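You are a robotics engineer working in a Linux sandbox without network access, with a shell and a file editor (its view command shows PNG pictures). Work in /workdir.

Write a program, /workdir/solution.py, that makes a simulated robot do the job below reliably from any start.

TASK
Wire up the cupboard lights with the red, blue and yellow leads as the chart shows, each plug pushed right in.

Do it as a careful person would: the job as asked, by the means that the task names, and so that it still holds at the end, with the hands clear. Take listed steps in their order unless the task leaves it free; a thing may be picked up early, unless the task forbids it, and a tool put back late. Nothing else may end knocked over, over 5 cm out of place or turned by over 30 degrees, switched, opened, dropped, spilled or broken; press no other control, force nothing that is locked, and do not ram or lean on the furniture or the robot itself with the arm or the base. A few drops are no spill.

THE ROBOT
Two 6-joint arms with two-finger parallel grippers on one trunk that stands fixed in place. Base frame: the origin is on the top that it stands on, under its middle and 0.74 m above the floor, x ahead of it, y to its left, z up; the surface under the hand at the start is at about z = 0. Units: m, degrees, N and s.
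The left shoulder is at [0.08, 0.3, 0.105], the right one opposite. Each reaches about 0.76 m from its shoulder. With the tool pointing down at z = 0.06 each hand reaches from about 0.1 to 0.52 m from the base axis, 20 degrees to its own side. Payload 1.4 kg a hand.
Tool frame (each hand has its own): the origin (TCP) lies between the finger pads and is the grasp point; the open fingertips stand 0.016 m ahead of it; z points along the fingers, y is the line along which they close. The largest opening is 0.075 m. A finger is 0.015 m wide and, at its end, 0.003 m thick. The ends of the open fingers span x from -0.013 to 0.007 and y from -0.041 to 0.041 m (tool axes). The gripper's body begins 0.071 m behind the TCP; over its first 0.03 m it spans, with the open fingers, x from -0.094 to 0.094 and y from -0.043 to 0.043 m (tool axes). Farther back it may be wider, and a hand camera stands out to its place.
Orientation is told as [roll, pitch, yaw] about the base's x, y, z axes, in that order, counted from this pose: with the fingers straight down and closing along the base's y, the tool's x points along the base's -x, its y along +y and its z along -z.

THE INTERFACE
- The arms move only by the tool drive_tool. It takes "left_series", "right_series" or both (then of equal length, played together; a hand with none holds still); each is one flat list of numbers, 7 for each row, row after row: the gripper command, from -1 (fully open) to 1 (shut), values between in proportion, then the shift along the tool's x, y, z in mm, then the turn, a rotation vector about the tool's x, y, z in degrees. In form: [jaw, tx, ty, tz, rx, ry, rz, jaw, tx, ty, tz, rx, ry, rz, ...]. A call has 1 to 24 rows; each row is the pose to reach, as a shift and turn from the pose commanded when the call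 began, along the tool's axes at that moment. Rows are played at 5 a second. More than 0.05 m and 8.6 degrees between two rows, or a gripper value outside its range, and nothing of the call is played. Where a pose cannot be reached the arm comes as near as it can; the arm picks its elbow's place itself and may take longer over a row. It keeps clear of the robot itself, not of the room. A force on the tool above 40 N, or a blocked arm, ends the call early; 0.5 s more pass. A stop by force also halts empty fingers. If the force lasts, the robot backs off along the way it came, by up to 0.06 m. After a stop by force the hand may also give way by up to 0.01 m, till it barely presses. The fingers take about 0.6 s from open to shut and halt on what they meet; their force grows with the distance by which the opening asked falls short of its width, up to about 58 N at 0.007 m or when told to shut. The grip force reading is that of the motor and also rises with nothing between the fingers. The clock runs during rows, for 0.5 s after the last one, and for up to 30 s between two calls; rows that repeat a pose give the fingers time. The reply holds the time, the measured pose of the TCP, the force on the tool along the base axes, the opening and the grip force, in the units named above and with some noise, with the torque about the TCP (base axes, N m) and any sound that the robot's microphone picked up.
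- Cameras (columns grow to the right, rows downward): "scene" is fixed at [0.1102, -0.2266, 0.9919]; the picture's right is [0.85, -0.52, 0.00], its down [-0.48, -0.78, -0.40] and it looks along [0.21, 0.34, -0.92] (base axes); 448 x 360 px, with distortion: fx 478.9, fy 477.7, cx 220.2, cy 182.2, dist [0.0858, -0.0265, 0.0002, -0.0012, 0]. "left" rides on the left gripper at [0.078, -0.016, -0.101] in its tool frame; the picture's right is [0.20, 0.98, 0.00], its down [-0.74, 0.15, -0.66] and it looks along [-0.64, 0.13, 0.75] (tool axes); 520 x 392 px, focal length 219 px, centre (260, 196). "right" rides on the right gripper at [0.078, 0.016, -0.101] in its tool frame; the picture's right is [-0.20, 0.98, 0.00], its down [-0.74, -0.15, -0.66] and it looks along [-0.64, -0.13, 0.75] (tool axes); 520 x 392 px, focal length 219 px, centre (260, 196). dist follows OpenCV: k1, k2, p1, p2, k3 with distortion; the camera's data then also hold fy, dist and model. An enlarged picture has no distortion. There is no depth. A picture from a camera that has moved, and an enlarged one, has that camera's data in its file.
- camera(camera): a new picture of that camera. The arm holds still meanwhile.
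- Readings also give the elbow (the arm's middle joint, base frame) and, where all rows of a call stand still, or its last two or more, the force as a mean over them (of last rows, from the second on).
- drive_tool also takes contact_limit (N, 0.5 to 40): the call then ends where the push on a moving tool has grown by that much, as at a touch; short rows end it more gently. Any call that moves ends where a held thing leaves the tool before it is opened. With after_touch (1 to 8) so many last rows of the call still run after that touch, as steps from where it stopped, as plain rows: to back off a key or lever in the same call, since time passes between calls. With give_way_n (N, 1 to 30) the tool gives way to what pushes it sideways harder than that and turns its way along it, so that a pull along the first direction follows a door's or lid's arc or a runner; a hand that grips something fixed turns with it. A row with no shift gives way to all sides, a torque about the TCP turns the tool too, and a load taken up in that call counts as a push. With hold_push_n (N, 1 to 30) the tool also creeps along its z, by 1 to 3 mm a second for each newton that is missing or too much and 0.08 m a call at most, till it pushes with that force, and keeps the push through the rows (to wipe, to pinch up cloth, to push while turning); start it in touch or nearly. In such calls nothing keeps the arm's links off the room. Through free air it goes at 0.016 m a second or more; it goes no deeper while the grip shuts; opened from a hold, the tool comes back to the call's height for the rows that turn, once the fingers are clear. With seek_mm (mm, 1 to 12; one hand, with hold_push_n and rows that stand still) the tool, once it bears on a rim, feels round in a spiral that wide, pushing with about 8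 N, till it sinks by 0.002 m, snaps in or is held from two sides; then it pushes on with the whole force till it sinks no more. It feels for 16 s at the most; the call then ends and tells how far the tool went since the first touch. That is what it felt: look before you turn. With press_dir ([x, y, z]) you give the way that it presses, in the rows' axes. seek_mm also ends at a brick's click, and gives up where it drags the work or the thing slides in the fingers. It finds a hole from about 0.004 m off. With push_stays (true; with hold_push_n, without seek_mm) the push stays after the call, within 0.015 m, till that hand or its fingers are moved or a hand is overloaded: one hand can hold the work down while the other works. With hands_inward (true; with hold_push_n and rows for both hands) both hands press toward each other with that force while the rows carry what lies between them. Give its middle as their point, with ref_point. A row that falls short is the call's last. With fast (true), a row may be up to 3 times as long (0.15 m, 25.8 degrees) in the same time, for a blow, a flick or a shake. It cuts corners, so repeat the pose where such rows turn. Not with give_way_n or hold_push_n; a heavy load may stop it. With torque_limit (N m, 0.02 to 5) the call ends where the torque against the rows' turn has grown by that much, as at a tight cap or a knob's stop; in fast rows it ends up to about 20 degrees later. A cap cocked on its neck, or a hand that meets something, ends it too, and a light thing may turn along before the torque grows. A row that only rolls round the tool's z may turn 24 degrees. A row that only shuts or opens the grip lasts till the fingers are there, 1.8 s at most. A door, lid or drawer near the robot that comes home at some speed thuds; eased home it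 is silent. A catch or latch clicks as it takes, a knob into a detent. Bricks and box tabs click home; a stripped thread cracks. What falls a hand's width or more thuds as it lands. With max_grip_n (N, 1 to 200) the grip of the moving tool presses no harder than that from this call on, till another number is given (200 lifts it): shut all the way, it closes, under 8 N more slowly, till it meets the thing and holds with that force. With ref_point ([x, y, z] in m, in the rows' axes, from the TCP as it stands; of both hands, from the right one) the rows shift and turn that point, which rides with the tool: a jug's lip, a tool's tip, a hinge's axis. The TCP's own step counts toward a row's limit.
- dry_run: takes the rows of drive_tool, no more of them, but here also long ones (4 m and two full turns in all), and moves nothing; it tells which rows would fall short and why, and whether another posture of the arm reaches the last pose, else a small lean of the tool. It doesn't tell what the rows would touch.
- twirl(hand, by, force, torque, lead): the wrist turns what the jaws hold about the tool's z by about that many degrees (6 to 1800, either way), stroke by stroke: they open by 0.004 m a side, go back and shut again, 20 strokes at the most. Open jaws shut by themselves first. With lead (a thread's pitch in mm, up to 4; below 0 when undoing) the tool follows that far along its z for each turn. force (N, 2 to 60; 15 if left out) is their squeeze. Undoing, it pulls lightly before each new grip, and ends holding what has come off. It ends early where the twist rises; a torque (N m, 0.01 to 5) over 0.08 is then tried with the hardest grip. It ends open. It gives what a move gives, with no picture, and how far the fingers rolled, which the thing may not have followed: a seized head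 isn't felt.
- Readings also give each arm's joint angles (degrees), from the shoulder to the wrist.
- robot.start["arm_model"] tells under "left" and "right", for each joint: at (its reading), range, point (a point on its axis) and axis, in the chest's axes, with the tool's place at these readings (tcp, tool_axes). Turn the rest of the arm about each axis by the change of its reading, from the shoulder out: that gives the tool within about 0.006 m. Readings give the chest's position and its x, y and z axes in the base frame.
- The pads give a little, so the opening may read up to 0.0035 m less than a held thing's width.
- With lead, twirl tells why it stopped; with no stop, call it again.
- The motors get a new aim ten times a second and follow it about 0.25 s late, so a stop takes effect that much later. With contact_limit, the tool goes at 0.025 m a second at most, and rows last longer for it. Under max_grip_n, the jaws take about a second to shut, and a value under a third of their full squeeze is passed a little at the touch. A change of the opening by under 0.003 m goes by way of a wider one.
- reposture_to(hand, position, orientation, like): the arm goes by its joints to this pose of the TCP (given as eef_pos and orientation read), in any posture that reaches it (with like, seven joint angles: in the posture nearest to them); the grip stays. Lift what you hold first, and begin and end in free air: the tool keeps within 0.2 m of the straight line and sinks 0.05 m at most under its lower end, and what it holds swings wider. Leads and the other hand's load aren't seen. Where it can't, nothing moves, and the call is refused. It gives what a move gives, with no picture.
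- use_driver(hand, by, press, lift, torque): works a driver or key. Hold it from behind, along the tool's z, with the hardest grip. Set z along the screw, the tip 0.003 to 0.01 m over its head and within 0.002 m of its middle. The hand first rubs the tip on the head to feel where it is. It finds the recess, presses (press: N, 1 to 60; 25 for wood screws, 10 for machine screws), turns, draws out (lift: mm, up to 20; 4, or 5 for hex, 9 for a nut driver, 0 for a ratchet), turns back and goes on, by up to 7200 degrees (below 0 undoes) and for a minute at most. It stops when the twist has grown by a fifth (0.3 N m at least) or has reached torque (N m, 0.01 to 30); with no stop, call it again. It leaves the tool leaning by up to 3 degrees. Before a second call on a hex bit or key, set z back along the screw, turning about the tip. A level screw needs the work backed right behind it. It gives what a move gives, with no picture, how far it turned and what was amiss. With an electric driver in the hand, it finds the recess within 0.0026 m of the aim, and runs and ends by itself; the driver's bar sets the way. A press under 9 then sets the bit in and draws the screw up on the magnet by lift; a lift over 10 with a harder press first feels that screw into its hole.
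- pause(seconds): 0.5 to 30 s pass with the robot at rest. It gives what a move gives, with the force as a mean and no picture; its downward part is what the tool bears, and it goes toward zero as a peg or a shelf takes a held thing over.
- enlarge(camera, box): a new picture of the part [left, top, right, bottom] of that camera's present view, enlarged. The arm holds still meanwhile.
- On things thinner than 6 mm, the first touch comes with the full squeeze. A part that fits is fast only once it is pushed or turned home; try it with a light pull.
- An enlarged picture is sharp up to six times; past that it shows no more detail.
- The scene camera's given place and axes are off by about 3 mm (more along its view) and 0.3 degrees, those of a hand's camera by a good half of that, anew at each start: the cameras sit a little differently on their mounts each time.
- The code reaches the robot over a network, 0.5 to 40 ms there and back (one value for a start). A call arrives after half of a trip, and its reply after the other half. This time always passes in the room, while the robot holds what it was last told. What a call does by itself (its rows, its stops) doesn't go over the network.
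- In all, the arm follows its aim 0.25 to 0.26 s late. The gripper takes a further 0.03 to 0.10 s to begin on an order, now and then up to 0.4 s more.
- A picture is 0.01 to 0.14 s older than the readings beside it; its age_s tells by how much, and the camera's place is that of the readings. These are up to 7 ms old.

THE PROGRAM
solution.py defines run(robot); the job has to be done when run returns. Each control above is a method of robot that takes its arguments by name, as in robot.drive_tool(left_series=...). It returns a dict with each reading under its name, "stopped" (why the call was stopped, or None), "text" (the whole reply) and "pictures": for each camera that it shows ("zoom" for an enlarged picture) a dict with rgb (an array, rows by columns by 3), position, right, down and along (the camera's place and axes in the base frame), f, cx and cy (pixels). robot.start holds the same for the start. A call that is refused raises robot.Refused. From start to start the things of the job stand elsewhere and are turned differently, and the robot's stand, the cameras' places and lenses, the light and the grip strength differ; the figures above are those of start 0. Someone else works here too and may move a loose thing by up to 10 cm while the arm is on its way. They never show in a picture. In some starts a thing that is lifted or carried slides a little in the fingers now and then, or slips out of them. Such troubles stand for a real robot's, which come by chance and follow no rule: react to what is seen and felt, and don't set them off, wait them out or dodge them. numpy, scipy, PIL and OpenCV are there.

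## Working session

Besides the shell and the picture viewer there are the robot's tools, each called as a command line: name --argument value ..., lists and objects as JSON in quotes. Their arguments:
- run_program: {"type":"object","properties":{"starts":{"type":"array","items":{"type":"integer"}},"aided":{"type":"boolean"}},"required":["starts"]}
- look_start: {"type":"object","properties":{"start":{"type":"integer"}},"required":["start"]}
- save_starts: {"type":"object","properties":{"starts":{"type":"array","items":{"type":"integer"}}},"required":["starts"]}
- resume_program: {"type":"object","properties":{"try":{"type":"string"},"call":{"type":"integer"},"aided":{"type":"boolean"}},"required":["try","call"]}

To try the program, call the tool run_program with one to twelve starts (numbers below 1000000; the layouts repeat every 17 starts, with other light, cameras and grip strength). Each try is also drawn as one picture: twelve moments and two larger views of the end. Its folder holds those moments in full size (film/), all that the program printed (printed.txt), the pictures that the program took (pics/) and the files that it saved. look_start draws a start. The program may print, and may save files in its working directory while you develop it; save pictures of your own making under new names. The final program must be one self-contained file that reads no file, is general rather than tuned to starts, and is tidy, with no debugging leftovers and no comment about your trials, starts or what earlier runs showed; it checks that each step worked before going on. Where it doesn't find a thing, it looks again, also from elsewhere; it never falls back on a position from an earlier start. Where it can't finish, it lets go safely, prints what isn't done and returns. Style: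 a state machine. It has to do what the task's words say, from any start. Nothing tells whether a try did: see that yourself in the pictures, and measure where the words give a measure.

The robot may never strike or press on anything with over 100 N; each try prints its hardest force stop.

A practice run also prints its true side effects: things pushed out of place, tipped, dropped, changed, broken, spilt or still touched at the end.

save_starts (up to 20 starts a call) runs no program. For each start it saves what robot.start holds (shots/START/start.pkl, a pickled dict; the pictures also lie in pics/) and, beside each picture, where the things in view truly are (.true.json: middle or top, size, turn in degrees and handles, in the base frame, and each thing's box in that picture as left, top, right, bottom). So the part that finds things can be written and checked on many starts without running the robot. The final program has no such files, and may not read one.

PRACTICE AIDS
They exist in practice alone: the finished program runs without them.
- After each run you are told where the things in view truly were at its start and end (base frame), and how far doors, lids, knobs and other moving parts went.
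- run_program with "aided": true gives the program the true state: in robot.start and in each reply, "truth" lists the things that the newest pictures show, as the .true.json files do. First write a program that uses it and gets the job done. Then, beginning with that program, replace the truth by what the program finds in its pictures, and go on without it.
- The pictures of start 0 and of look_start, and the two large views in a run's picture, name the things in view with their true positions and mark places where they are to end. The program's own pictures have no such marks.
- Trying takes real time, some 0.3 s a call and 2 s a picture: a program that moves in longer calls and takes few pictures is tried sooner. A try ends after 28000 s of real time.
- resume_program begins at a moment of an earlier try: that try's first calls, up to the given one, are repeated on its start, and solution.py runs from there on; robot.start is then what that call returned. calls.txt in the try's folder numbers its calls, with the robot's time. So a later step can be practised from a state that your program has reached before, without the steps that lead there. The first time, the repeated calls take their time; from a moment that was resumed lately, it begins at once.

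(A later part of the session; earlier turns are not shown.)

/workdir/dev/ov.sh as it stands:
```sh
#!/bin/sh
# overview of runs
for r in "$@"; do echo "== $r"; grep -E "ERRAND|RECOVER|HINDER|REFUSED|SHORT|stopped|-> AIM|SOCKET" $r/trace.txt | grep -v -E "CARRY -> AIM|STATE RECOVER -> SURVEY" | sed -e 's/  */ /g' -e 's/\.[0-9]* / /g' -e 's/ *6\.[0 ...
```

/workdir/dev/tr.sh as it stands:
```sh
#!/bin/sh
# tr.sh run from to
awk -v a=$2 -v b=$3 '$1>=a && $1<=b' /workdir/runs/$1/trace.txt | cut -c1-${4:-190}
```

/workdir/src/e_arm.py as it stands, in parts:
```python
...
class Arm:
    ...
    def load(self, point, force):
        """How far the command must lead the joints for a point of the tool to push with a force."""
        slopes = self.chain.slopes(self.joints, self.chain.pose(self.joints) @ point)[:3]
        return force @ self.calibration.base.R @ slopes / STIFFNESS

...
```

run_program --starts '[51,52,53,54,55,56,58,60,68,69,70,71]'

```text
start 51: the program ran to its end; ended at 412 s after 424 calls; force stops 0; side effects: none; picture: runs/017_start51/film.png
truly, at the start (base frame, m): red link lead middle [0.28, 0.033, 0.003]; red plug middle [0.332, 0.148, 0.007], turned -128.0 degrees; red plug middle [0.347, -0.076, 0.007], turned 162.0 degrees; blue link lead middle [0.248, -0.019, 0.005]; blue plug middle [0.319, 0.006, 0.007], turned 162.0 degrees; blue plug middle [0.28, -0.089, 0.007], turned 50.0 degrees; yellow link lead middle [0.2, 0.052, 0.002]; yellow plug middle [0.249, 0.312, 0.007], turned -137.0 degrees; yellow plug middle [0.333, -0.174, 0.007], turned 161.0 degrees; steel face plate middle [0.472, -0.297, 0.04], turned -92.0 degrees; orange cross screwdriver middle [0.341, 0.395, 0.093], turned 0.0 degrees;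 grid frame middle [0.297, -0.297, 0.04], turned -88.0 degrees; brown fuse carrier middle [0.457, -0.421, 0.016], turned -90.0 degrees; red fuse carrier middle [0.457, -0.465, 0.016], turned -90.0 degrees; brown fuse carrier middle [0.513, -0.465, 0.016], turned -90.0 degrees; white fuse module middle [0.302, -0.528, 0.018], turned -85.0 degrees
truly, at the end (base frame, m): red link lead middle [0.292, 0.066, 0.023]; red plug middle [0.362, 0.151, 0.031], turned -114.0 degrees; red plug middle [0.362, -0.017, 0.032], turned 161.0 degrees; blue link lead middle [0.301, -0.107, 0.028]; blue plug middle [0.361, -0.081, 0.032], turned 160.0 degrees; blue plug middle [0.362, -0.135, 0.032], turned 146.0 degrees; yellow link lead middle [0.255, 0.062, 0.01]; yellow plug middle [0.362, 0.298, 0.031], turned -82.0 degrees; yellow plug middle [0.362, -0.171, 0.031], turned 121.0 degrees; orange cross screwdriver middle [0.341, 0.395, 0.093], turned 0.0 degrees; grid frame middle [0.297, -0.297, 0.04], turned -88.0 degrees; hinge screw middle [0.28, 0.395, 0.018], turned 0.0 degrees; steel face plate middle [0.472, -0.297, 0.04], turned -92.0 degrees; brown fuse carrier middle [0.457, -0.421, 0.016], turned -90.0 degrees; red fuse carrier middle [0.513, -0.421, 0.016], turned -90.0 degrees; red fuse carrier middle [0.457, -0.465, 0.016], turned -90.0 degrees
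All six plugs are pushed right in.

start 52: the program ran to its end; ended at 452 s after 701 calls; force stops 0; side effects: none; picture: runs/017_start52/film.png
truly, at the start (base frame, m): red link lead middle [0.24, 0.025, 0.006]; red plug middle [0.299, 0.137, 0.007], turned -64.0 degrees; red plug middle [0.301, -0.087, 0.007], turned 155.0 degrees; blue link lead middle [0.248, -0.089, 0.005]; blue plug middle [0.301, -0.037, 0.007], turned -173.0 degrees; blue plug middle [0.308, -0.14, 0.007], turned 173.0 degrees; yellow link lead middle [0.25, 0.011, 0.002]; yellow plug middle [0.284, 0.274, 0.007], turned -114.0 degrees; yellow plug middle [0.396, -0.206, 0.007], turned 143.0 degrees; steel face plate middle [0.472, -0.297, 0.04], turned -92.0 degrees; orange cross screwdriver middle [0.341, 0.395, 0.093], turned 0.0 degrees; grid frame middle [0.297, -0.297, 0.04], turned -88.0 degrees; brown fuse carrier middle [0.457, -0.421, 0.016], turned -90.0 degrees; red fuse carrier middle [0.513, -0.421, 0.016], turned -90.0 degrees; red fuse carrier middle [0.457, -0.465, 0.016], turned -90.0 degrees; brown fuse carrier middle [0.513, -0.465, 0.016], turned -90.0 degrees
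truly, at the end (base frame, m): red link lead middle [0.292, 0.066, 0.024]; red plug middle [0.362, 0.151, 0.031], turned -113.0 degrees; red plug middle [0.362, -0.017, 0.031], turned 131.0 degrees; blue link lead middle [0.302, -0.107, 0.027]; blue plug middle [0.362, -0.081, 0.031], turned 148.0 degrees; blue plug middle [0.362, -0.135, 0.032], turned 137.0 degrees; yellow link lead middle [0.255, 0.061, 0.011]; yellow plug middle [0.362, 0.298, 0.031], turned -123.0 degrees; yellow plug middle [0.361, -0.171, 0.032], turned 141.0 degrees; orange cross screwdriver middle [0.341, 0.395, 0.093], turned 0.0 degrees; grid frame middle [0.297, -0.297, 0.04], turned -88.0 degrees; hinge screw middle [0.28, 0.395, 0.018], turned 0.0 degrees; steel face plate middle [0.472, -0.297, 0.04], turned -92.0 degrees; brown fuse carrier middle [0.457, -0.421, 0.016], turned -90.0 degrees; red fuse carrier middle [0.513, -0.421, 0.016], turned -90.0 degrees; red fuse carrier middle [0.457, -0.465, 0.016], turned -90.0 degrees
All six plugs are pushed right in.

start 53: the program ran to its end; ended at 374 s after 406 calls; force stops 0; side effects: none; picture: runs/017_start53/film.png
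truly, at the start (base frame, m): red link lead middle [0.232, 0.146, 0.003]; red plug middle [0.311, 0.245, 0.007], turned -149.0 degrees; red plug middle [0.271, 0.024, 0.007], turned 133.0 degrees; blue link lead middle [0.225, -0.092, 0.003]; blue plug middle [0.282, -0.043, 0.007], turned -143.0 degrees; blue plug middle [0.281, -0.145, 0.007], turned 137.0 degrees; yellow link lead middle [0.217, 0.05, 0.002]; yellow plug middle [0.334, 0.288, 0.007], turned -153.0 degrees; yellow plug middle [0.285, -0.203, 0.007], turned 146.0 degrees; steel face plate middle [0.472, -0.297, 0.04], turned -92.0 degrees; orange cross screwdriver middle [0.341, 0.395, 0.093], turned 0.0 degrees; grid frame middle [0.297, -0.297, 0.04], turned -88.0 degrees; brown fuse carrier middle [0.457, -0.421, 0.016], turned -90.0 degrees; red fuse carrier middle [0.457, -0.465, 0.016], turned -90.0 degrees; brown fuse carrier middle [0.513, -0.465, 0.016], turned -90.0 degrees; wiring chart middle [0.63, 0.12, 0.133], turned -94.0 degrees
truly, at the end (base frame, m): red link lead middle [0.292, 0.067, 0.025]; red plug middle [0.361, 0.151, 0.032], turned -147.0 degrees; red plug middle [0.361, -0.017, 0.032], turned 134.0 degrees; blue link lead middle [0.302, -0.107, 0.028]; blue plug middle [0.362, -0.081, 0.031], turned 136.0 degrees; blue plug middle [0.362, -0.135, 0.032], turned 166.0 degrees; yellow link lead middle [0.255, 0.061, 0.011]; yellow plug middle [0.362, 0.298, 0.032], turned -143.0 degrees; yellow plug middle [0.361, -0.171, 0.032], turned 159.0 degrees; orange cross screwdriver middle [0.341, 0.395, 0.093], turned 0.0 degrees; hinge screw middle [0.28, 0.395, 0.018], turned 0.0 degrees; grid frame middle [0.297, -0.297, 0.04], turned -88.0 degrees; steel face plate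 middle [0.472, -0.297, 0.04], turned -92.0 degrees; brown fuse carrier middle [0.457, -0.421, 0.016], turned -90.0 degrees; red fuse carrier middle [0.513, -0.421, 0.016], turned -90.0 degrees; red fuse carrier middle [0.457, -0.465, 0.016], turned -90.0 degrees
All six plugs are pushed right in.

start 54: the program ran to its end; ended at 396 s after 420 calls; force stops 0; side effects: none; picture: runs/017_start54/film.png
truly, at the start (base frame, m): red link lead middle [0.207, 0.022, 0.003]; red plug middle [0.246, 0.142, 0.007], turned -148.0 degrees; red plug middle [0.285, -0.079, 0.007], turned 147.0 degrees; blue link lead middle [0.269, 0.006, 0.003]; blue plug middle [0.313, 0.067, 0.007], turned -130.0 degrees; blue plug middle [0.335, -0.034, 0.007], turned 150.0 degrees; yellow link lead middle [0.194, 0.085, 0.002]; yellow plug middle [0.32, 0.318, 0.007], turned -149.0 degrees; yellow plug middle [0.253, -0.171, 0.007], turned 137.0 degrees; steel face plate middle [0.472, -0.297, 0.04], turned -92.0 degrees; orange cross screwdriver middle [0.341, 0.395, 0.093], turned 0.0 degrees; grid frame middle [0.297, -0.297, 0.04], turned -88.0 degrees; brown fuse carrier middle [0.457, -0.421, 0.016], turned -90.0 degrees; red fuse carrier middle [0.457, -0.465, 0.016], turned -90.0 degrees; brown fuse carrier middle [0.513, -0.465, 0.016], turned -90.0 degrees; white fuse module middle [0.302, -0.528, 0.018], turned -85.0 degrees
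truly, at the end (base frame, m): red link lead middle [0.292, 0.066, 0.026]; red plug middle [0.361, 0.151, 0.032], turned -148.0 degrees; red plug middle [0.362, -0.017, 0.031], turned 138.0 degrees; blue link lead middle [0.302, -0.108, 0.028]; blue plug middle [0.362, -0.081, 0.032], turned 126.0 degrees; blue plug middle [0.362, -0.135, 0.031], turned 127.0 degrees; yellow link lead middle [0.256, 0.065, 0.01]; yellow plug middle [0.362, 0.298, 0.031], turned -110.0 degrees; yellow plug middle [0.362, -0.171, 0.031], turned 74.0 degrees; orange cross screwdriver middle [0.341, 0.395, 0.093], turned 0.0 degrees; grid frame middle [0.297, -0.297, 0.04], turned -88.0 degrees; hinge screw middle [0.28, 0.395, 0.018], turned 0.0 degrees; steel face plate middle [0.472, -0.297, 0.04], turned -92.0 degrees; brown fuse carrier middle [0.457, -0.421, 0.016], turned -90.0 degrees; red fuse carrier middle [0.513, -0.421, 0.016], turned -90.0 degrees; red fuse carrier middle [0.457, -0.465, 0.016], turned -90.0 degrees
All six plugs are pushed right in.

start 55: the program ran to its end; ended at 606 s after 642 calls; force stops 0; side effects: none; picture: runs/017_start55/film.png
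truly, at the start (base frame, m): red link lead middle [0.26, 0.144, 0.003]; red plug middle [0.344, 0.238, 0.007], turned -173.0 degrees; red plug middle [0.291, 0.02, 0.007], turned 140.0 degrees; blue link lead middle [0.257, -0.044, 0.005]; blue plug middle [0.331, -0.039, 0.007], turned 157.0 degrees; blue plug middle [0.271, -0.119, 0.007], turned 88.0 degrees; yellow link lead middle [0.298, 0.111, 0.002]; yellow plug middle [0.436, 0.337, 0.007], turned -148.0 degrees; yellow plug middle [0.347, -0.148, 0.007], turned -122.0 degrees; steel face plate middle [0.472, -0.297, 0.04], turned -92.0 degrees; orange cross screwdriver middle [0.341, 0.395, 0.093], turned 0.0 degrees; grid frame middle [0.297, -0.297, 0.04], turned -88.0 degrees; brown fuse carrier middle [0.457, -0.421, 0.016], turned -90.0 degrees; red fuse carrier middle [0.457, -0.465, 0.016], turned -90.0 degrees; brown fuse carrier middle [0.513, -0.465, 0.016], turned -90.0 degrees; wiring chart middle [0.605, 0.13, 0.133], turned -89.0 degrees
truly, at the end (base frame, m): red link lead middle [0.294, 0.068, 0.026]; red plug middle [0.362, 0.151, 0.032], turned -120.0 degrees; red plug middle [0.362, -0.017, 0.031], turned -66.0 degrees; blue link lead middle [0.301, -0.107, 0.029]; blue plug middle [0.362, -0.081, 0.031], turned 122.0 degrees; blue plug middle [0.361, -0.135, 0.032], turned 175.0 degrees; yellow link lead middle [0.27, 0.079, 0.009]; yellow plug middle [0.362, 0.298, 0.031], turned -130.0 degrees; yellow plug middle [0.362, -0.171, 0.031], turned 87.0 degrees; orange cross screwdriver middle [0.341, 0.395, 0.093], turned 0.0 degrees; hinge screw middle [0.28, 0.395, 0.018], turned 0.0 degrees; grid frame middle [0.297, -0.297, 0.04], turned -88.0 degrees; steel face plate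 middle [0.472, -0.297, 0.04], turned -92.0 degrees; brown fuse carrier middle [0.457, -0.421, 0.016], turned -90.0 degrees; red fuse carrier middle [0.513, -0.421, 0.016], turned -90.0 degrees; red fuse carrier middle [0.457, -0.465, 0.016], turned -90.0 degrees
All six plugs are pushed right in.

start 56: the program ran to its end; ended at 403 s after 416 calls; force stops 0; side effects: none; picture: runs/017_start56/film.png
truly, at the start (base frame, m): red link lead middle [0.201, 0.147, 0.003]; red plug middle [0.281, 0.244, 0.007], turned -151.0 degrees; red plug middle [0.238, 0.024, 0.007], turned 135.0 degrees; blue link lead middle [0.265, 0.072, 0.003]; blue plug middle [0.331, 0.107, 0.007], turned -160.0 degrees; blue plug middle [0.307, 0.007, 0.007], turned 128.0 degrees; yellow link lead middle [0.19, 0.059, 0.002]; yellow plug middle [0.243, 0.319, 0.007], turned -138.0 degrees; yellow plug middle [0.32, -0.169, 0.007], turned 161.0 degrees; steel face plate middle [0.472, -0.297, 0.04], turned -92.0 degrees; orange cross screwdriver middle [0.341, 0.395, 0.093], turned 0.0 degrees; grid frame middle [0.297, -0.297, 0.04], turned -88.0 degrees; brown fuse carrier middle [0.457, -0.421, 0.016], turned -90.0 degrees; red fuse carrier middle [0.457, -0.465, 0.016], turned -90.0 degrees; brown fuse carrier middle [0.513, -0.465, 0.016], turned -90.0 degrees; white fuse module middle [0.302, -0.528, 0.018], turned -85.0 degrees
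truly, at the end (base frame, m): red link lead middle [0.291, 0.067, 0.026]; red plug middle [0.361, 0.151, 0.032], turned -140.0 degrees; red plug middle [0.361, -0.017, 0.032], turned 149.0 degrees; blue link lead middle [0.302, -0.107, 0.028]; blue plug middle [0.361, -0.081, 0.032], turned 133.0 degrees; blue plug middle [0.362, -0.135, 0.032], turned 177.0 degrees; yellow link lead middle [0.255, 0.062, 0.01]; yellow plug middle [0.362, 0.298, 0.031], turned -75.0 degrees; yellow plug middle [0.362, -0.171, 0.031], turned 107.0 degrees; orange cross screwdriver middle [0.341, 0.395, 0.093], turned 0.0 degrees; grid frame middle [0.297, -0.297, 0.04], turned -88.0 degrees; hinge screw middle [0.28, 0.395, 0.018], turned 0.0 degrees; steel face plate middle [0.472, -0.297, 0.04], turned -92.0 degrees; brown fuse carrier middle [0.457, -0.421, 0.016], turned -90.0 degrees; red fuse carrier middle [0.513, -0.421, 0.016], turned -90.0 degrees; red fuse carrier middle [0.457, -0.465, 0.016], turned -90.0 degrees
All six plugs are pushed right in.

start 58: the program ran to its end; ended at 387 s after 406 calls; force stops 0; side effects: none; picture: runs/017_start58/film.png
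truly, at the start (base frame, m): red link lead middle [0.216, 0.002, 0.003]; red plug middle [0.236, 0.127, 0.007], turned -169.0 degrees; red plug middle [0.309, -0.086, 0.007], turned 168.0 degrees; blue link lead middle [0.234, -0.099, 0.004]; blue plug middle [0.273, -0.035, 0.007], turned -159.0 degrees; blue plug middle [0.303, -0.134, 0.007], turned 95.0 degrees; yellow link lead middle [0.191, 0.07, 0.002]; yellow plug middle [0.276, 0.322, 0.007], turned -134.0 degrees; yellow plug middle [0.298, -0.171, 0.007], turned 157.0 degrees; steel face plate middle [0.472, -0.297, 0.04], turned -92.0 degrees; orange cross screwdriver middle [0.341, 0.395, 0.093], turned 0.0 degrees; grid frame middle [0.297, -0.297, 0.04], turned -88.0 degrees; brown fuse carrier middle [0.457, -0.421, 0.016], turned -90.0 degrees; red fuse carrier middle [0.457, -0.465, 0.016], turned -90.0 degrees; brown fuse carrier middle [0.513, -0.465, 0.016], turned -90.0 degrees; white fuse module middle [0.302, -0.528, 0.018], turned -85.0 degrees
truly, at the end (base frame, m): red link lead middle [0.292, 0.066, 0.025]; red plug middle [0.361, 0.151, 0.032], turned -151.0 degrees; red plug middle [0.362, -0.017, 0.031], turned 129.0 degrees; blue link lead middle [0.302, -0.107, 0.028]; blue plug middle [0.361, -0.081, 0.032], turned 141.0 degrees; blue plug middle [0.362, -0.135, 0.032], turned 147.0 degrees; yellow link lead middle [0.255, 0.065, 0.01]; yellow plug middle [0.362, 0.298, 0.031], turned -82.0 degrees; yellow plug middle [0.362, -0.171, 0.031], turned 106.0 degrees; orange cross screwdriver middle [0.341, 0.395, 0.093], turned 0.0 degrees; hinge screw middle [0.28, 0.395, 0.018], turned 0.0 degrees; grid frame middle [0.297, -0.297, 0.04], turned -88.0 degrees; steel face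 plate middle [0.472, -0.297, 0.04], turned -92.0 degrees; brown fuse carrier middle [0.457, -0.421, 0.016], turned -90.0 degrees; red fuse carrier middle [0.513, -0.421, 0.016], turned -90.0 degrees; red fuse carrier middle [0.457, -0.465, 0.016], turned -90.0 degrees
All six plugs are pushed right in.

start 60: the program ran to its end; ended at 475 s after 717 calls; force stops 0; side effects: none; picture: runs/017_start60/film.png
truly, at the start (base frame, m): red link lead middle [0.239, -0.017, 0.004]; red plug middle [0.233, 0.108, 0.007], turned -42.0 degrees; red plug middle [0.35, -0.084, 0.007], turned -176.0 degrees; blue link lead middle [0.253, -0.083, 0.005]; blue plug middle [0.3, -0.024, 0.007], turned -165.0 degrees; blue plug middle [0.317, -0.126, 0.007], turned 93.0 degrees; yellow link lead middle [0.288, -0.003, 0.002]; yellow plug middle [0.348, 0.255, 0.007], turned -129.0 degrees; yellow plug middle [0.413, -0.234, 0.007], turned 150.0 degrees; steel face plate middle [0.472, -0.297, 0.04], turned -92.0 degrees; orange cross screwdriver middle [0.341, 0.395, 0.093], turned 0.0 degrees; grid frame middle [0.297, -0.297, 0.04], turned -88.0 degrees; brown fuse carrier middle [0.457, -0.421, 0.016], turned -90.0 degrees; red fuse carrier middle [0.513, -0.421, 0.016], turned -90.0 degrees; red fuse carrier middle [0.457, -0.465, 0.016], turned -90.0 degrees; brown fuse carrier middle [0.513, -0.465, 0.016], turned -90.0 degrees
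truly, at the end (base frame, m): red link lead middle [0.292, 0.066, 0.024]; red plug middle [0.362, 0.151, 0.032], turned -148.0 degrees; red plug middle [0.362, -0.017, 0.031], turned 160.0 degrees; blue link lead middle [0.301, -0.107, 0.027]; blue plug middle [0.362, -0.081, 0.031], turned 135.0 degrees; blue plug middle [0.362, -0.135, 0.032], turned 142.0 degrees; yellow link lead middle [0.255, 0.063, 0.01]; yellow plug middle [0.362, 0.298, 0.031], turned -105.0 degrees; yellow plug middle [0.362, -0.171, 0.031], turned 79.0 degrees; orange cross screwdriver middle [0.341, 0.395, 0.093], turned 0.0 degrees; hinge screw middle [0.28, 0.395, 0.018], turned 0.0 degrees; grid frame middle [0.297, -0.297, 0.04], turned -88.0 degrees; steel face plate middle [0.472, -0.297, 0.04], turned -92.0 degrees; brown fuse carrier middle [0.457, -0.421, 0.016], turned -90.0 degrees; red fuse carrier middle [0.513, -0.421, 0.016], turned -90.0 degrees; red fuse carrier middle [0.457, -0.465, 0.016], turned -90.0 degrees
All six plugs are pushed right in.

start 68: the program ran to its end; ended at 388 s after 409 calls; force stops 0; side effects: none; picture: runs/017_start68/film.png
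truly, at the start (base frame, m): red link lead middle [0.28, 0.033, 0.003]; red plug middle [0.332, 0.148, 0.007], turned -128.0 degrees; red plug middle [0.347, -0.076, 0.007], turned 162.0 degrees; blue link lead middle [0.248, -0.019, 0.005]; blue plug middle [0.319, 0.006, 0.007], turned 162.0 degrees; blue plug middle [0.28, -0.089, 0.007], turned 50.0 degrees; yellow link lead middle [0.2, 0.052, 0.002]; yellow plug middle [0.249, 0.312, 0.007], turned -137.0 degrees; yellow plug middle [0.333, -0.174, 0.007], turned 161.0 degrees; steel face plate middle [0.472, -0.297, 0.04], turned -92.0 degrees; orange cross screwdriver middle [0.341, 0.395, 0.093], turned 0.0 degrees; grid frame middle [0.297, -0.297, 0.04], turned -88.0 degrees; brown fuse carrier middle [0.457, -0.421, 0.016], turned -90.0 degrees; hinge screw middle [0.28, 0.395, 0.018], turned 0.0 degrees; red fuse carrier middle [0.513, -0.421, 0.016], turned -90.0 degrees; red fuse carrier middle [0.457, -0.465, 0.016], turned -90.0 degrees
truly, at the end (base frame, m): red link lead middle [0.292, 0.066, 0.024]; red plug middle [0.362, 0.151, 0.031], turned -122.0 degrees; red plug middle [0.362, -0.017, 0.031], turned 120.0 degrees; blue link lead middle [0.302, -0.107, 0.027]; blue plug middle [0.362, -0.081, 0.031], turned 124.0 degrees; blue plug middle [0.362, -0.135, 0.031], turned 124.0 degrees; yellow link lead middle [0.255, 0.061, 0.01]; yellow plug middle [0.362, 0.298, 0.031], turned -88.0 degrees; yellow plug middle [0.362, -0.171, 0.031], turned 105.0 degrees; orange cross screwdriver middle [0.341, 0.395, 0.093], turned 0.0 degrees; grid frame middle [0.297, -0.297, 0.04], turned -88.0 degrees; hinge screw middle [0.28, 0.395, 0.018], turned 0.0 degrees; hinge screw middle [0.24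, 0.395, 0.018], turned 0.0 degrees; steel face plate middle [0.472, -0.297, 0.04], turned -92.0 degrees; brown fuse carrier middle [0.457, -0.421, 0.016], turned -90.0 degrees; red fuse carrier middle [0.513, -0.421, 0.016], turned -90.0 degrees
All six plugs are pushed right in.

start 69: the program ran to its end; ended at 489 s after 841 calls; force stops 0; side effects: none; picture: runs/017_start69/film.png
truly, at the start (base frame, m): red link lead middle [0.24, 0.025, 0.006]; red plug middle [0.299, 0.137, 0.007], turned -64.0 degrees; red plug middle [0.301, -0.087, 0.007], turned 155.0 degrees; blue link lead middle [0.248, -0.089, 0.005]; blue plug middle [0.301, -0.037, 0.007], turned -173.0 degrees; blue plug middle [0.308, -0.14, 0.007], turned 173.0 degrees; yellow link lead middle [0.25, 0.011, 0.002]; yellow plug middle [0.284, 0.274, 0.007], turned -114.0 degrees; yellow plug middle [0.396, -0.206, 0.007], turned 143.0 degrees; steel face plate middle [0.472, -0.297, 0.04], turned -92.0 degrees; orange cross screwdriver middle [0.341, 0.395, 0.093], turned 0.0 degrees; grid frame middle [0.297, -0.297, 0.04], turned -88.0 degrees; brown fuse carrier middle [0.457, -0.421, 0.016], turned -90.0 degrees; red fuse carrier middle [0.457, -0.465, 0.016], turned -90.0 degrees; brown fuse carrier middle [0.513, -0.465, 0.016], turned -90.0 degrees; white fuse module middle [0.302, -0.528, 0.018], turned -85.0 degrees
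truly, at the end (base frame, m): red link lead middle [0.292, 0.066, 0.024]; red plug middle [0.362, 0.151, 0.032], turned -124.0 degrees; red plug middle [0.362, -0.017, 0.031], turned 139.0 degrees; blue link lead middle [0.302, -0.108, 0.028]; blue plug middle [0.362, -0.081, 0.031], turned 137.0 degrees; blue plug middle [0.362, -0.135, 0.032], turned 135.0 degrees; yellow link lead middle [0.255, 0.062, 0.011]; yellow plug middle [0.362, 0.298, 0.031], turned -126.0 degrees; yellow plug middle [0.362, -0.171, 0.032], turned 142.0 degrees; orange cross screwdriver middle [0.341, 0.395, 0.093], turned 0.0 degrees; grid frame middle [0.297, -0.297, 0.04], turned -88.0 degrees; hinge screw middle [0.28, 0.395, 0.018], turned 0.0 degrees; steel face plate middle [0.472, -0.297, 0.04], turned -92.0 degrees; brown fuse carrier middle [0.457, -0.421, 0.016], turned -90.0 degrees; red fuse carrier middle [0.513, -0.421, 0.016], turned -90.0 degrees; red fuse carrier middle [0.457, -0.465, 0.016], turned -90.0 degrees
All six plugs are pushed right in.

start 70: the program ran to its end; ended at 138 s after 151 calls; force stops 0; side effects: none; picture: runs/017_start70/film.png
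truly, at the start (base frame, m): red link lead middle [0.232, 0.146, 0.003]; red plug middle [0.311, 0.245, 0.007], turned -149.0 degrees; blue link lead middle [0.225, -0.092, 0.003]; blue plug middle [0.282, -0.043, 0.007], turned -143.0 degrees; blue plug middle [0.281, -0.145, 0.007], turned 137.0 degrees; yellow link lead middle [0.217, 0.05, 0.002]; yellow plug middle [0.334, 0.288, 0.007], turned -153.0 degrees; yellow plug middle [0.285, -0.203, 0.007], turned 146.0 degrees; steel face plate middle [0.472, -0.297, 0.04], turned -92.0 degrees; orange cross screwdriver middle [0.341, 0.395, 0.093], turned 0.0 degrees; grid frame middle [0.297, -0.297, 0.04], turned -88.0 degrees; brown fuse carrier middle [0.457, -0.421, 0.016], turned -90.0 degrees; red fuse carrier middle [0.457, -0.465, 0.016], turned -90.0 degrees; brown fuse carrier middle [0.513, -0.465, 0.016], turned -90.0 degrees; white fuse module middle [0.302, -0.528, 0.018], turned -85.0 degrees; wiring chart middle [0.63, 0.12, 0.133], turned -94.0 degrees
truly, at the end (base frame, m): red link lead middle [0.247, 0.086, 0.003]; red plug middle [0.298, 0.206, 0.007], turned -141.0 degrees; red plug middle [0.314, -0.013, 0.007], turned 138.0 degrees; blue link lead middle [0.245, -0.119, 0.003]; blue plug middle [0.309, -0.081, 0.007], turned -69.0 degrees; blue plug middle [0.296, -0.165, 0.007], turned 135.0 degrees; yellow link lead middle [0.181, 0.058, 0.002]; yellow plug middle [0.334, 0.287, 0.007], turned -134.0 degrees; yellow plug middle [0.191, -0.172, 0.007], turned 118.0 degrees; orange cross screwdriver middle [0.341, 0.395, 0.093], turned 0.0 degrees; hinge screw middle [0.28, 0.395, 0.018], turned 0.0 degrees; hinge screw middle [0.24, 0.395, 0.018], turned 0.0 degrees; grid frame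 middle [0.297, -0.297, 0.04], turned -88.0 degrees; steel face plate middle [0.472, -0.297, 0.04], turned -92.0 degrees; wiring chart middle [0.63, 0.12, 0.133], turned -94.0 degrees; brown fuse carrier middle [0.457, -0.421, 0.016], turned -90.0 degrees
The right arm could not be parked.
Not done: red lead in switch IN, red lead in driver OUT, blue lead in light B IN, blue lead in switch OUT, yellow lead in light B LINK, yellow lead in light A IN

start 71: the program ran to its end; ended at 395 s after 416 calls; force stops 0; side effects: none; picture: runs/017_start71/film.png
truly, at the start (base frame, m): red link lead middle [0.207, 0.022, 0.003]; red plug middle [0.246, 0.142, 0.007], turned -148.0 degrees; red plug middle [0.285, -0.079, 0.007], turned 147.0 degrees; blue link lead middle [0.269, 0.006, 0.003]; blue plug middle [0.313, 0.067, 0.007], turned -130.0 degrees; blue plug middle [0.335, -0.034, 0.007], turned 150.0 degrees; yellow link lead middle [0.194, 0.085, 0.002]; yellow plug middle [0.32, 0.318, 0.007], turned -149.0 degrees; yellow plug middle [0.253, -0.171, 0.007], turned 137.0 degrees; steel face plate middle [0.472, -0.297, 0.04], turned -92.0 degrees; orange cross screwdriver middle [0.341, 0.395, 0.093], turned 0.0 degrees; grid frame middle [0.297, -0.297, 0.04], turned -88.0 degrees; brown fuse carrier middle [0.457, -0.421, 0.016], turned -90.0 degrees; hinge screw middle [0.28, 0.395, 0.018], turned 0.0 degrees; red fuse carrier middle [0.513, -0.421, 0.016], turned -90.0 degrees; red fuse carrier middle [0.457, -0.465, 0.016], turned -90.0 degrees
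truly, at the end (base frame, m): red link lead middle [0.292, 0.066, 0.025]; red plug middle [0.361, 0.151, 0.032], turned -142.0 degrees; red plug middle [0.361, -0.017, 0.032], turned 144.0 degrees; blue link lead middle [0.302, -0.108, 0.027]; blue plug middle [0.362, -0.081, 0.031], turned 123.0 degrees; blue plug middle [0.362, -0.135, 0.031], turned 124.0 degrees; yellow link lead middle [0.256, 0.064, 0.01]; yellow plug middle [0.362, 0.298, 0.031], turned -114.0 degrees; yellow plug middle [0.362, -0.171, 0.031], turned 89.0 degrees; orange cross screwdriver middle [0.341, 0.395, 0.093], turned 0.0 degrees; grid frame middle [0.297, -0.297, 0.04], turned -88.0 degrees; hinge screw middle [0.28, 0.395, 0.018], turned 0.0 degrees; hinge screw middle [0.24, 0.395, 0.018], turned 0.0 degrees; steel face plate middle [0.472, -0.297, 0.04], turned -92.0 degrees; brown fuse carrier middle [0.457, -0.421, 0.016], turned -90.0 degrees; red fuse carrier middle [0.513, -0.421, 0.016], turned -90.0 degrees
All six plugs are pushed right in.
```

```bash
cd /workdir && dev/ov.sh runs/017_start70 | head -40; grep -n "REFUSED\|HINDER" runs/017_start70/trace.txt | head -5
```

```text
== runs/017_start70
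30 ERRAND yellow light B LINK right plug [ -76 -269] h-9 open 18 pitch 0 pinch [-157 -243 0 ] h-25 tail 85 spot [-177 -250] h-23
51 ERRAND blue switch OUT right plug [ -80 -105] h5 open 32 spot [ -48 -144] h0
81 ERRAND red switch IN right plug [-92 -48] h-36 open 32 pitch 8 spot [-48 -78] h0
97 drive r [-66 -77 61 ] [0 8 0 ] gap 24 SHORT clock: 86.7
97 STATE LAY_PLUG -> HINDERED
99 drive r [-67 -79 61.7] [-0 8 0 ] gap 31 SHORT clock: 88.8
99 STATE RECOVER -> HINDERED
101 drive r [-68 -79 62.2] [-0 9 -0.1] gap 31 SHORT clock: 90.7
101 STATE RECOVER -> HINDERED
103 drive r [-69 -79 63.8] [-0 8 -0.1] gap 31 SHORT clock: 92.5
103 STATE RECOVER -> HINDERED
105 drive r [-69 -80 67 ] [0 8 0 ] gap 31 SHORT clock: 94.4
105 STATE RECOVER -> HINDERED
107 drive r [-69 -80 68.1] [0 8 0 ] gap 31 SHORT clock: 96.3
107 STATE RECOVER -> HINDERED
109 drive r [-69 -80 72.4] [0 8 0.1] gap 31 SHORT clock: 98.1
109 STATE RECOVER -> HINDERED
111 drive r [-69 -80 74.3] [0 7 0.1] gap 31 SHORT clock: 100.0
111 STATE RECOVER -> HINDERED
113 drive r [-70 -80 74.5] [0 7 0.1] gap 31 SHORT clock: 101.9
113 STATE RECOVER -> HINDERED
115 drive r [-70 -81 74.6] [0 8 0.1] gap 31 SHORT clock: 103.8
115 STATE RECOVER -> HINDERED
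117 drive r [-72 -83 78.3] [0 7 0.1] gap 31 SHORT clock: 105.6
117 STATE RECOVER -> HINDERED
119 drive r [-72 -83 78.7] [0 7 0.1] gap 31 SHORT clock: 107.5
119 STATE RECOVER -> HINDERED
121 drive r [-72 -83 79 ] [0 7 0.1] gap 31 SHORT clock: 109.4
121 STATE RECOVER -> HINDERED
123 drive r [-72 -83 79.2] [0 7 0.1] gap 31 SHORT clock: 111.4
123 STATE RECOVER -> HINDERED
125 drive r [-73 -84 83.2] [1 7 0.1] gap 31 SHORT clock: 113.2
125 STATE RECOVER -> HINDERED
127 drive r [-73 -84 83.2] [1 7 0.1] gap 31 SHORT clock: 115.1
127 STATE RECOVER -> HINDERED
129 drive r [-74 -84 84.5] [1 7 0.1] gap 31 SHORT clock: 117.0
129 STATE RECOVER -> HINDERED
131 drive r [-75 -85 86 ] [1 7 0 ] gap 31 SHORT clock: 118.9
131 STATE RECOVER -> HINDERED
111:97 STATE LAY_PLUG -> HINDERED
120:99 STATE RECOVER -> HINDERED
129:101 STATE RECOVER -> HINDERED
138:103 STATE RECOVER -> HINDERED
147:105 STATE RECOVER -> HINDERED
```

View /workdir/runs/017_start70/film.png

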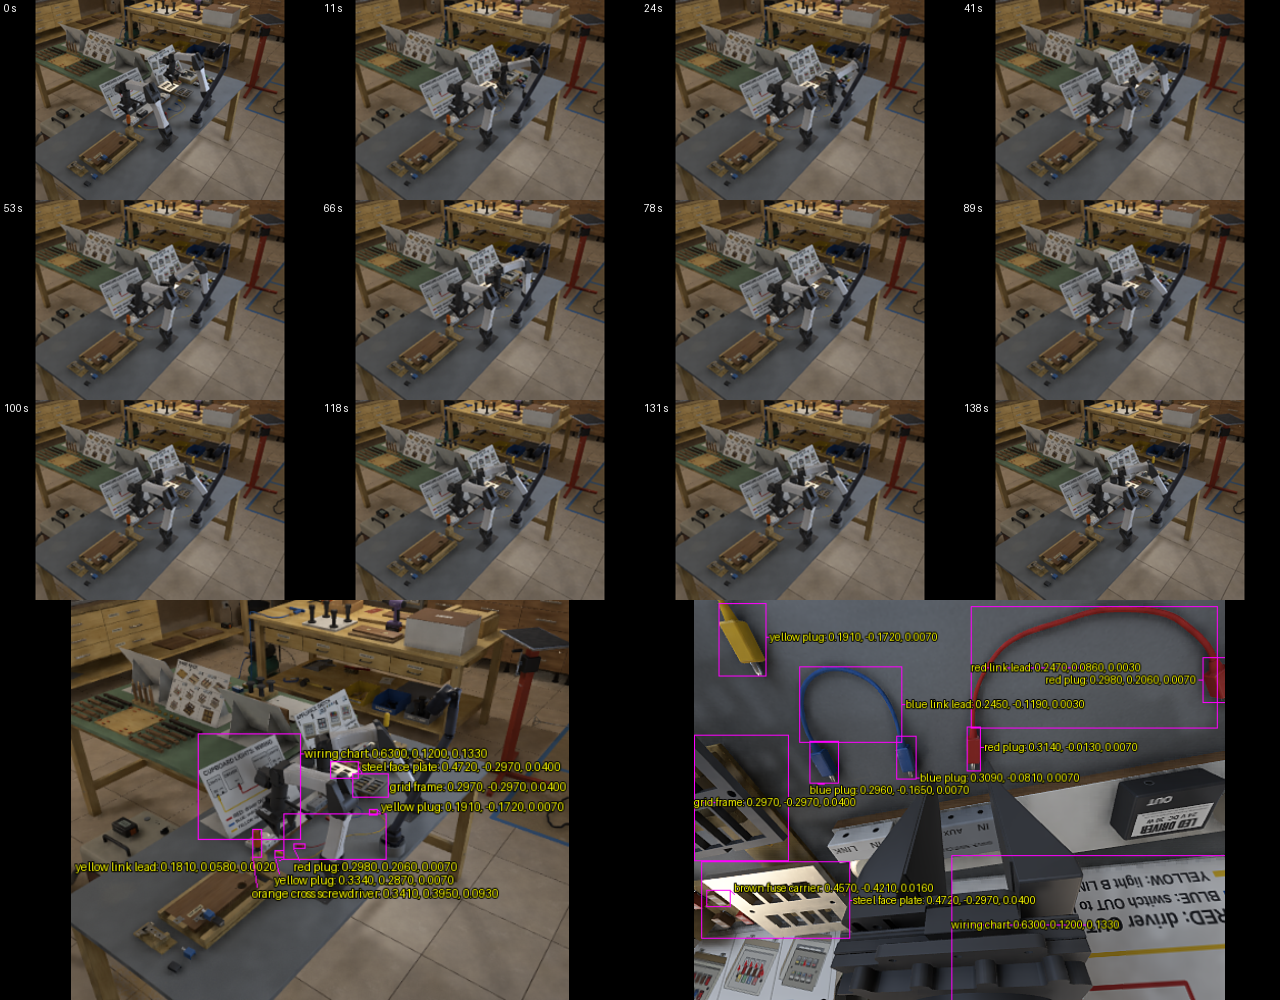

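```bash
cd /workdir && python3 - <<'E'
import pickle,numpy as np
np.set_printoptions(precision=1,suppress=True,linewidth=200)
L=pickle.load(open('runs/017_start70/log.pkl','rb'))
for k in (96,97,99,101,149):
    n,a,o=L[k]
    print(k,n,{x:np.array(v).reshape(-1,7) for x,v in a.items()} if n=='drive_tool' else a)
    print('\n'.join(l for l in o['text'].split('\n') if not l.startswith('left') and not l.startswith('chest')))
E
dev/tr.sh 017_start70 81 99 200
```

```text
96 drive_tool {'right_series': array([[0.4, 0. , 0. , 0. , 0. , 0. , 0. ],
       [0.4, 0. , 0. , 0. , 0. , 0. , 0. ],
       [0.4, 0. , 0. , 0. , 0. , 0. , 0. ]])}
clock: 85.6
right_eef_pos: [0.3098, -0.0194, 0.0252]
right_orientation: [-1.4, 10.7, 0.9]
right_contact_force: [-0.5, -0.2, 2.2]
right_mean force: [-1.49, -0.67, 1.61]
right_moment: [-0.06, 0.01, 0.02]
right_finger_gap: 0.024
right_grasp_force: 0.1
right_joint angles: [41.4, 41.9, 0.0, 73.0, 74.3, 84.1, 39.9]
right_elbow: [0.2071, -0.17, 0.3019]
right joints allow a turn about the tool's z of: [80.0, -160.0]
97 drive_tool {'right_series': array([[  0.4,   7.2,  -0.1, -40.4,  -1. ,  -1.2,  -0.2],
       [  0.4,  13.8,  -1.4, -70. ,  -1. ,  -1.2,  -0.2],
       [  0.4,  18. ,  -2.3, -88.5,   0.2,   0.2,   0. ],
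       [  0.4,  18. ,  -2.3, -88.5,   0.2,   0.2,   0. ],
       [  0.4,  18. ,  -2.3, -88.5,   0.2,   0.2,   0. ],
       [  0.4,  18. ,  -2.3, -88.5,   0.2,   0.2,   0. ]])}
clock: 86.7
right_eef_pos: [0.3104, -0.0208, 0.0821]
right_orientation: [-1.3, 11.1, 0.8]
right_contact_force: [-0.2, 0.3, -2.5]
right_moment: [0.02, -0.06, -0.06]
right_finger_gap: 0.024
right_grasp_force: 0.0
right_joint angles: [41.1, 40.7, 0.0, 62.1, 86.6, 83.8, 39.7]
right_elbow: [0.205, -0.174, 0.3051]
right hand out of reach, approached as far as the arm can: row 3 (row 3: joint 4 at its end (1 is at the shoulder); short by 0.017 m and 2.0 degrees)
right joints allow a turn about the tool's z of: [80.0, -10.0]
99 drive_tool {'right_series': array([[  0.1,   5.9,  -2.1, -21.3,   0.9,   1.1,   0.2],
       [  0.1,   6.5,  -2.2, -24.2,   0.9,   1.1,   0.2],
       [  0.1,   6.5,  -2.2, -24.2,   0.9,   1.1,   0.2],
       [  0.1,   6.5,  -2.2, -24.2,   0.9,   1.1,   0.2],
       [  0.1,   6.5,  -2.2, -24.2,   0.9,   1.1,   0.2]])}
clock: 88.8
right_eef_pos: [0.3095, -0.022, 0.0829]
right_orientation: [-1.5, 11.4, 0.8]
right_contact_force: [1.5, 1.7, -1.5]
right_moment: [0.0, -0.04, 0.0]
right_finger_gap: 0.0319
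right_grasp_force: 0.0
right_joint angles: [41.1, 40.6, 0.0, 62.1, 87.0, 83.8, 39.6]
right_elbow: [0.205, -0.174, 0.3051]
right hand out of reach, approached as far as the arm can: row 1 (row 1: joint 4 at its end (1 is at the shoulder); short by 0.02 m and 2.0 degrees)
right joints allow a turn about the tool's z of: [80.0, -10.0]
101 drive_tool {'right_series': array([[  0.1,   4.9,  -1.3, -20.9,   0.7,   0.8,   0.1],
       [  0.1,   5.4,  -1.3, -23.6,   0.7,   0.8,   0.1],
       [  0.1,   5.4,  -1.3, -23.6,   0.7,   0.8,   0.1],
       [  0.1,   5.4,  -1.3, -23.6,   0.7,   0.8,   0.1],
       [  0.1,   5.4,  -1.3, -23.6,   0.7,   0.8,   0.1]])}
clock: 90.7
right_eef_pos: [0.3086, -0.0225, 0.0834]
right_orientation: [-1.7, 11.6, 0.7]
right_contact_force: [1.5, 1.4, -0.8]
right_moment: [0.03, -0.07, -0.02]
right_finger_gap: 0.0319
right_grasp_force: 0.0
right_joint angles: [41.1, 40.6, 0.0, 62.1, 87.3, 83.8, 39.6]
right_elbow: [0.2039, -0.1741, 0.306]
right hand out of reach, approached as far as the arm can: row 1 (row 1: joint 4 at its end (1 is at the shoulder); short by 0.02 m and 1.0 degrees)
right joints allow a turn about the tool's z of: [80.0, -10.0]
149 drive_tool {'left_series': array([[-1. , -0. , -0. ,  0. ,  0. , -0. , -0. ],
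       [-1. ,  8.3,  6.1, -0.4, -1.4,  0.1, -0.2],
       [-1. ,  8.3,  6.1, -0.4, -1.4,  0.1, -0.2],
       [-1. ,  8.3,  6.1, -0.4, -1.4,  0.1, -0.2],
       [-1. ,  8.3,  6.1, -0.4, -1.4,  0.1, -0.2]])}
clock: 136.5
right_eef_pos: [0.297, -0.033, 0.1154]
right_orientation: [0.8, 9.5, 0.9]
right_contact_force: [5.2, 4.0, 1.4]
right_mean force: [4.99, 4.24, 1.37]
right_moment: [-0.02, -0.08, 0.05]
right_finger_gap: 0.0319
right_grasp_force: 0.0
right_joint angles: [40.8, 33.0, 0.0, 66.4, 87.4, 83.3, 39.6]
right_elbow: [0.184, -0.1928, 0.326]
81     plugs {'red': ['[-92.8 -48.1   6.6] h-36', '[-51.4 183.4   6.5] h11'], 'blue': ['[ -52.6 -146.3    6.5] h-4', '[ -65.4 -229.3    6.5] h-1'], 'yellow': ['[-170.2 -236.9    6.5] h-5', '[-28.2 224
81   ERRAND red switch IN right plug [-92.8 -48.1   6.6] h-36 open 32 pitch 8 pinch None tail 0 spot [-48.5 -78.    6.5] h0
82     drive l [-82.9 241.1 143.7] [-0.1 -9.5 -0.2] F [-3.9 -0.2 -2.4] lag [-1.   0.1 -0.6 -0.7 -0.7 -1.2] gap 75.0   
83     drive r [-102.5 -160.1  144.9] [ 0.4 -8.  -0.1] F [-4.9 -3.3 -3.3] lag [ 0.1  0.7 -0.7 -0.5  0.6 -0.2] gap 74.8   
83 STATE PLAN -> TAKE_PLUG
84     drive r [-103.6  -39.3   96.4] [  0.4   7.9 -36.4] F [-4.7 -5.6 -1. ] lag [ 0.5  0.8  0.1 -1.3 -0.7  0.7] gap 31.6   
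85     drive r [-106.3  -38.6   46.8] [  0.2   8.1 -36.7] F [ 0.3 -0.8  1.4] lag [ 0.4  1.2  0.3 -0.8 -0.5  0.2] gap 31.6   
86     view 0 r [-106.3  -38.6   46.8] [  0.2   8.1 -36.7] 
86     follow [-94.5 -46.1   6.5] h-37
87     drive r [-108.3  -34.9   17.9] [  0.1   8.1 -37. ] F [1.2 0.3 2. ] lag [ 0.2  1.   0.6 -0.8  0.6  0.2] gap 31.6   
88     view 0 r [-108.3  -34.9   17.9] [  0.1   8.1 -37. ] 
88     follow [-94.2 -45.9   6.6] h-37
89     drive r [-108.   -34.5    4.1] [  0.1   8.  -36.6] F [ 0.7 -0.6  2.1] lag [ 0.1  1.   0.8 -1.   0.7 -0.5] gap 31.6   
90     view 0 r [-108.   -34.5    4.1] [  0.1   8.  -36.6] 
90     follow [-94.1 -46.3   6.5] h-37
91     drive r [-108.3  -34.9    3.9] [  0.1   8.  -36.3] F [-0.2 -0.1  2. ] lag [ 0.1  1.   0.7 -1.   0.7 -0.2] gap 12.0   
92     view 0 r [-108.3  -34.9    3.9] [  0.1   8.  -36.3] 
92     locate [-93.1 -45.4   6.4] h-36 share 0.49 step [1.3 1.2 0.1] [-0.9  0.7  0.2]
92 STATE TAKE_PLUG -> LAY_PLUG
93     drive r [-67.6 -77.7  12.2] [-0.1  7.9  0.1] F [0.2 1.2 1.3] lag [-0.5  1.  -0.7  0.2  0.5 -0.5] gap 12.0   
94     view 7 r [-66.7 -77.6  11.6] [-0.3  7.7  0.1] 
95     drive r [-66.7 -76.    4.5] [0.1 7.9 0.1] F [-1.1 -0.1  1.7] lag [-0.6  1.   0.6 -0.6 -0.6 -0.6] gap 12.0   
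96     drive r [-67.  -76.5   3.9] [-0.   8.   0.1] F [-0.5 -0.2  2.2] lag [-0.5  1.   0.5 -0.6 -0.6 -0.6] gap 24.0   
97     drive r [-66.9 -77.8  61. ] [0.1 8.4 0. ] F [-0.2  0.3 -2.5] lag [0. 0. 0. 0. 0. 0.] gap 24.0   SHORT clock: 86.7
97 STATE LAY_PLUG -> HINDERED
98     drive r [-67.9 -79.   61.6] [-0.1  8.7  0. ] F [ 0.3  0.5 -1.8] lag [ 0.  -0.   0.1 -0.4  0.   0.1] gap 31.9   
99     drive r [-67.9 -79.   61.7] [-0.1  8.7  0. ] F [ 1.5  1.7 -1.5] lag [0. 0. 0. 0. 0. 0.] gap 31.9   SHORT clock: 88.8
99 STATE RECOVER -> HINDERED
```

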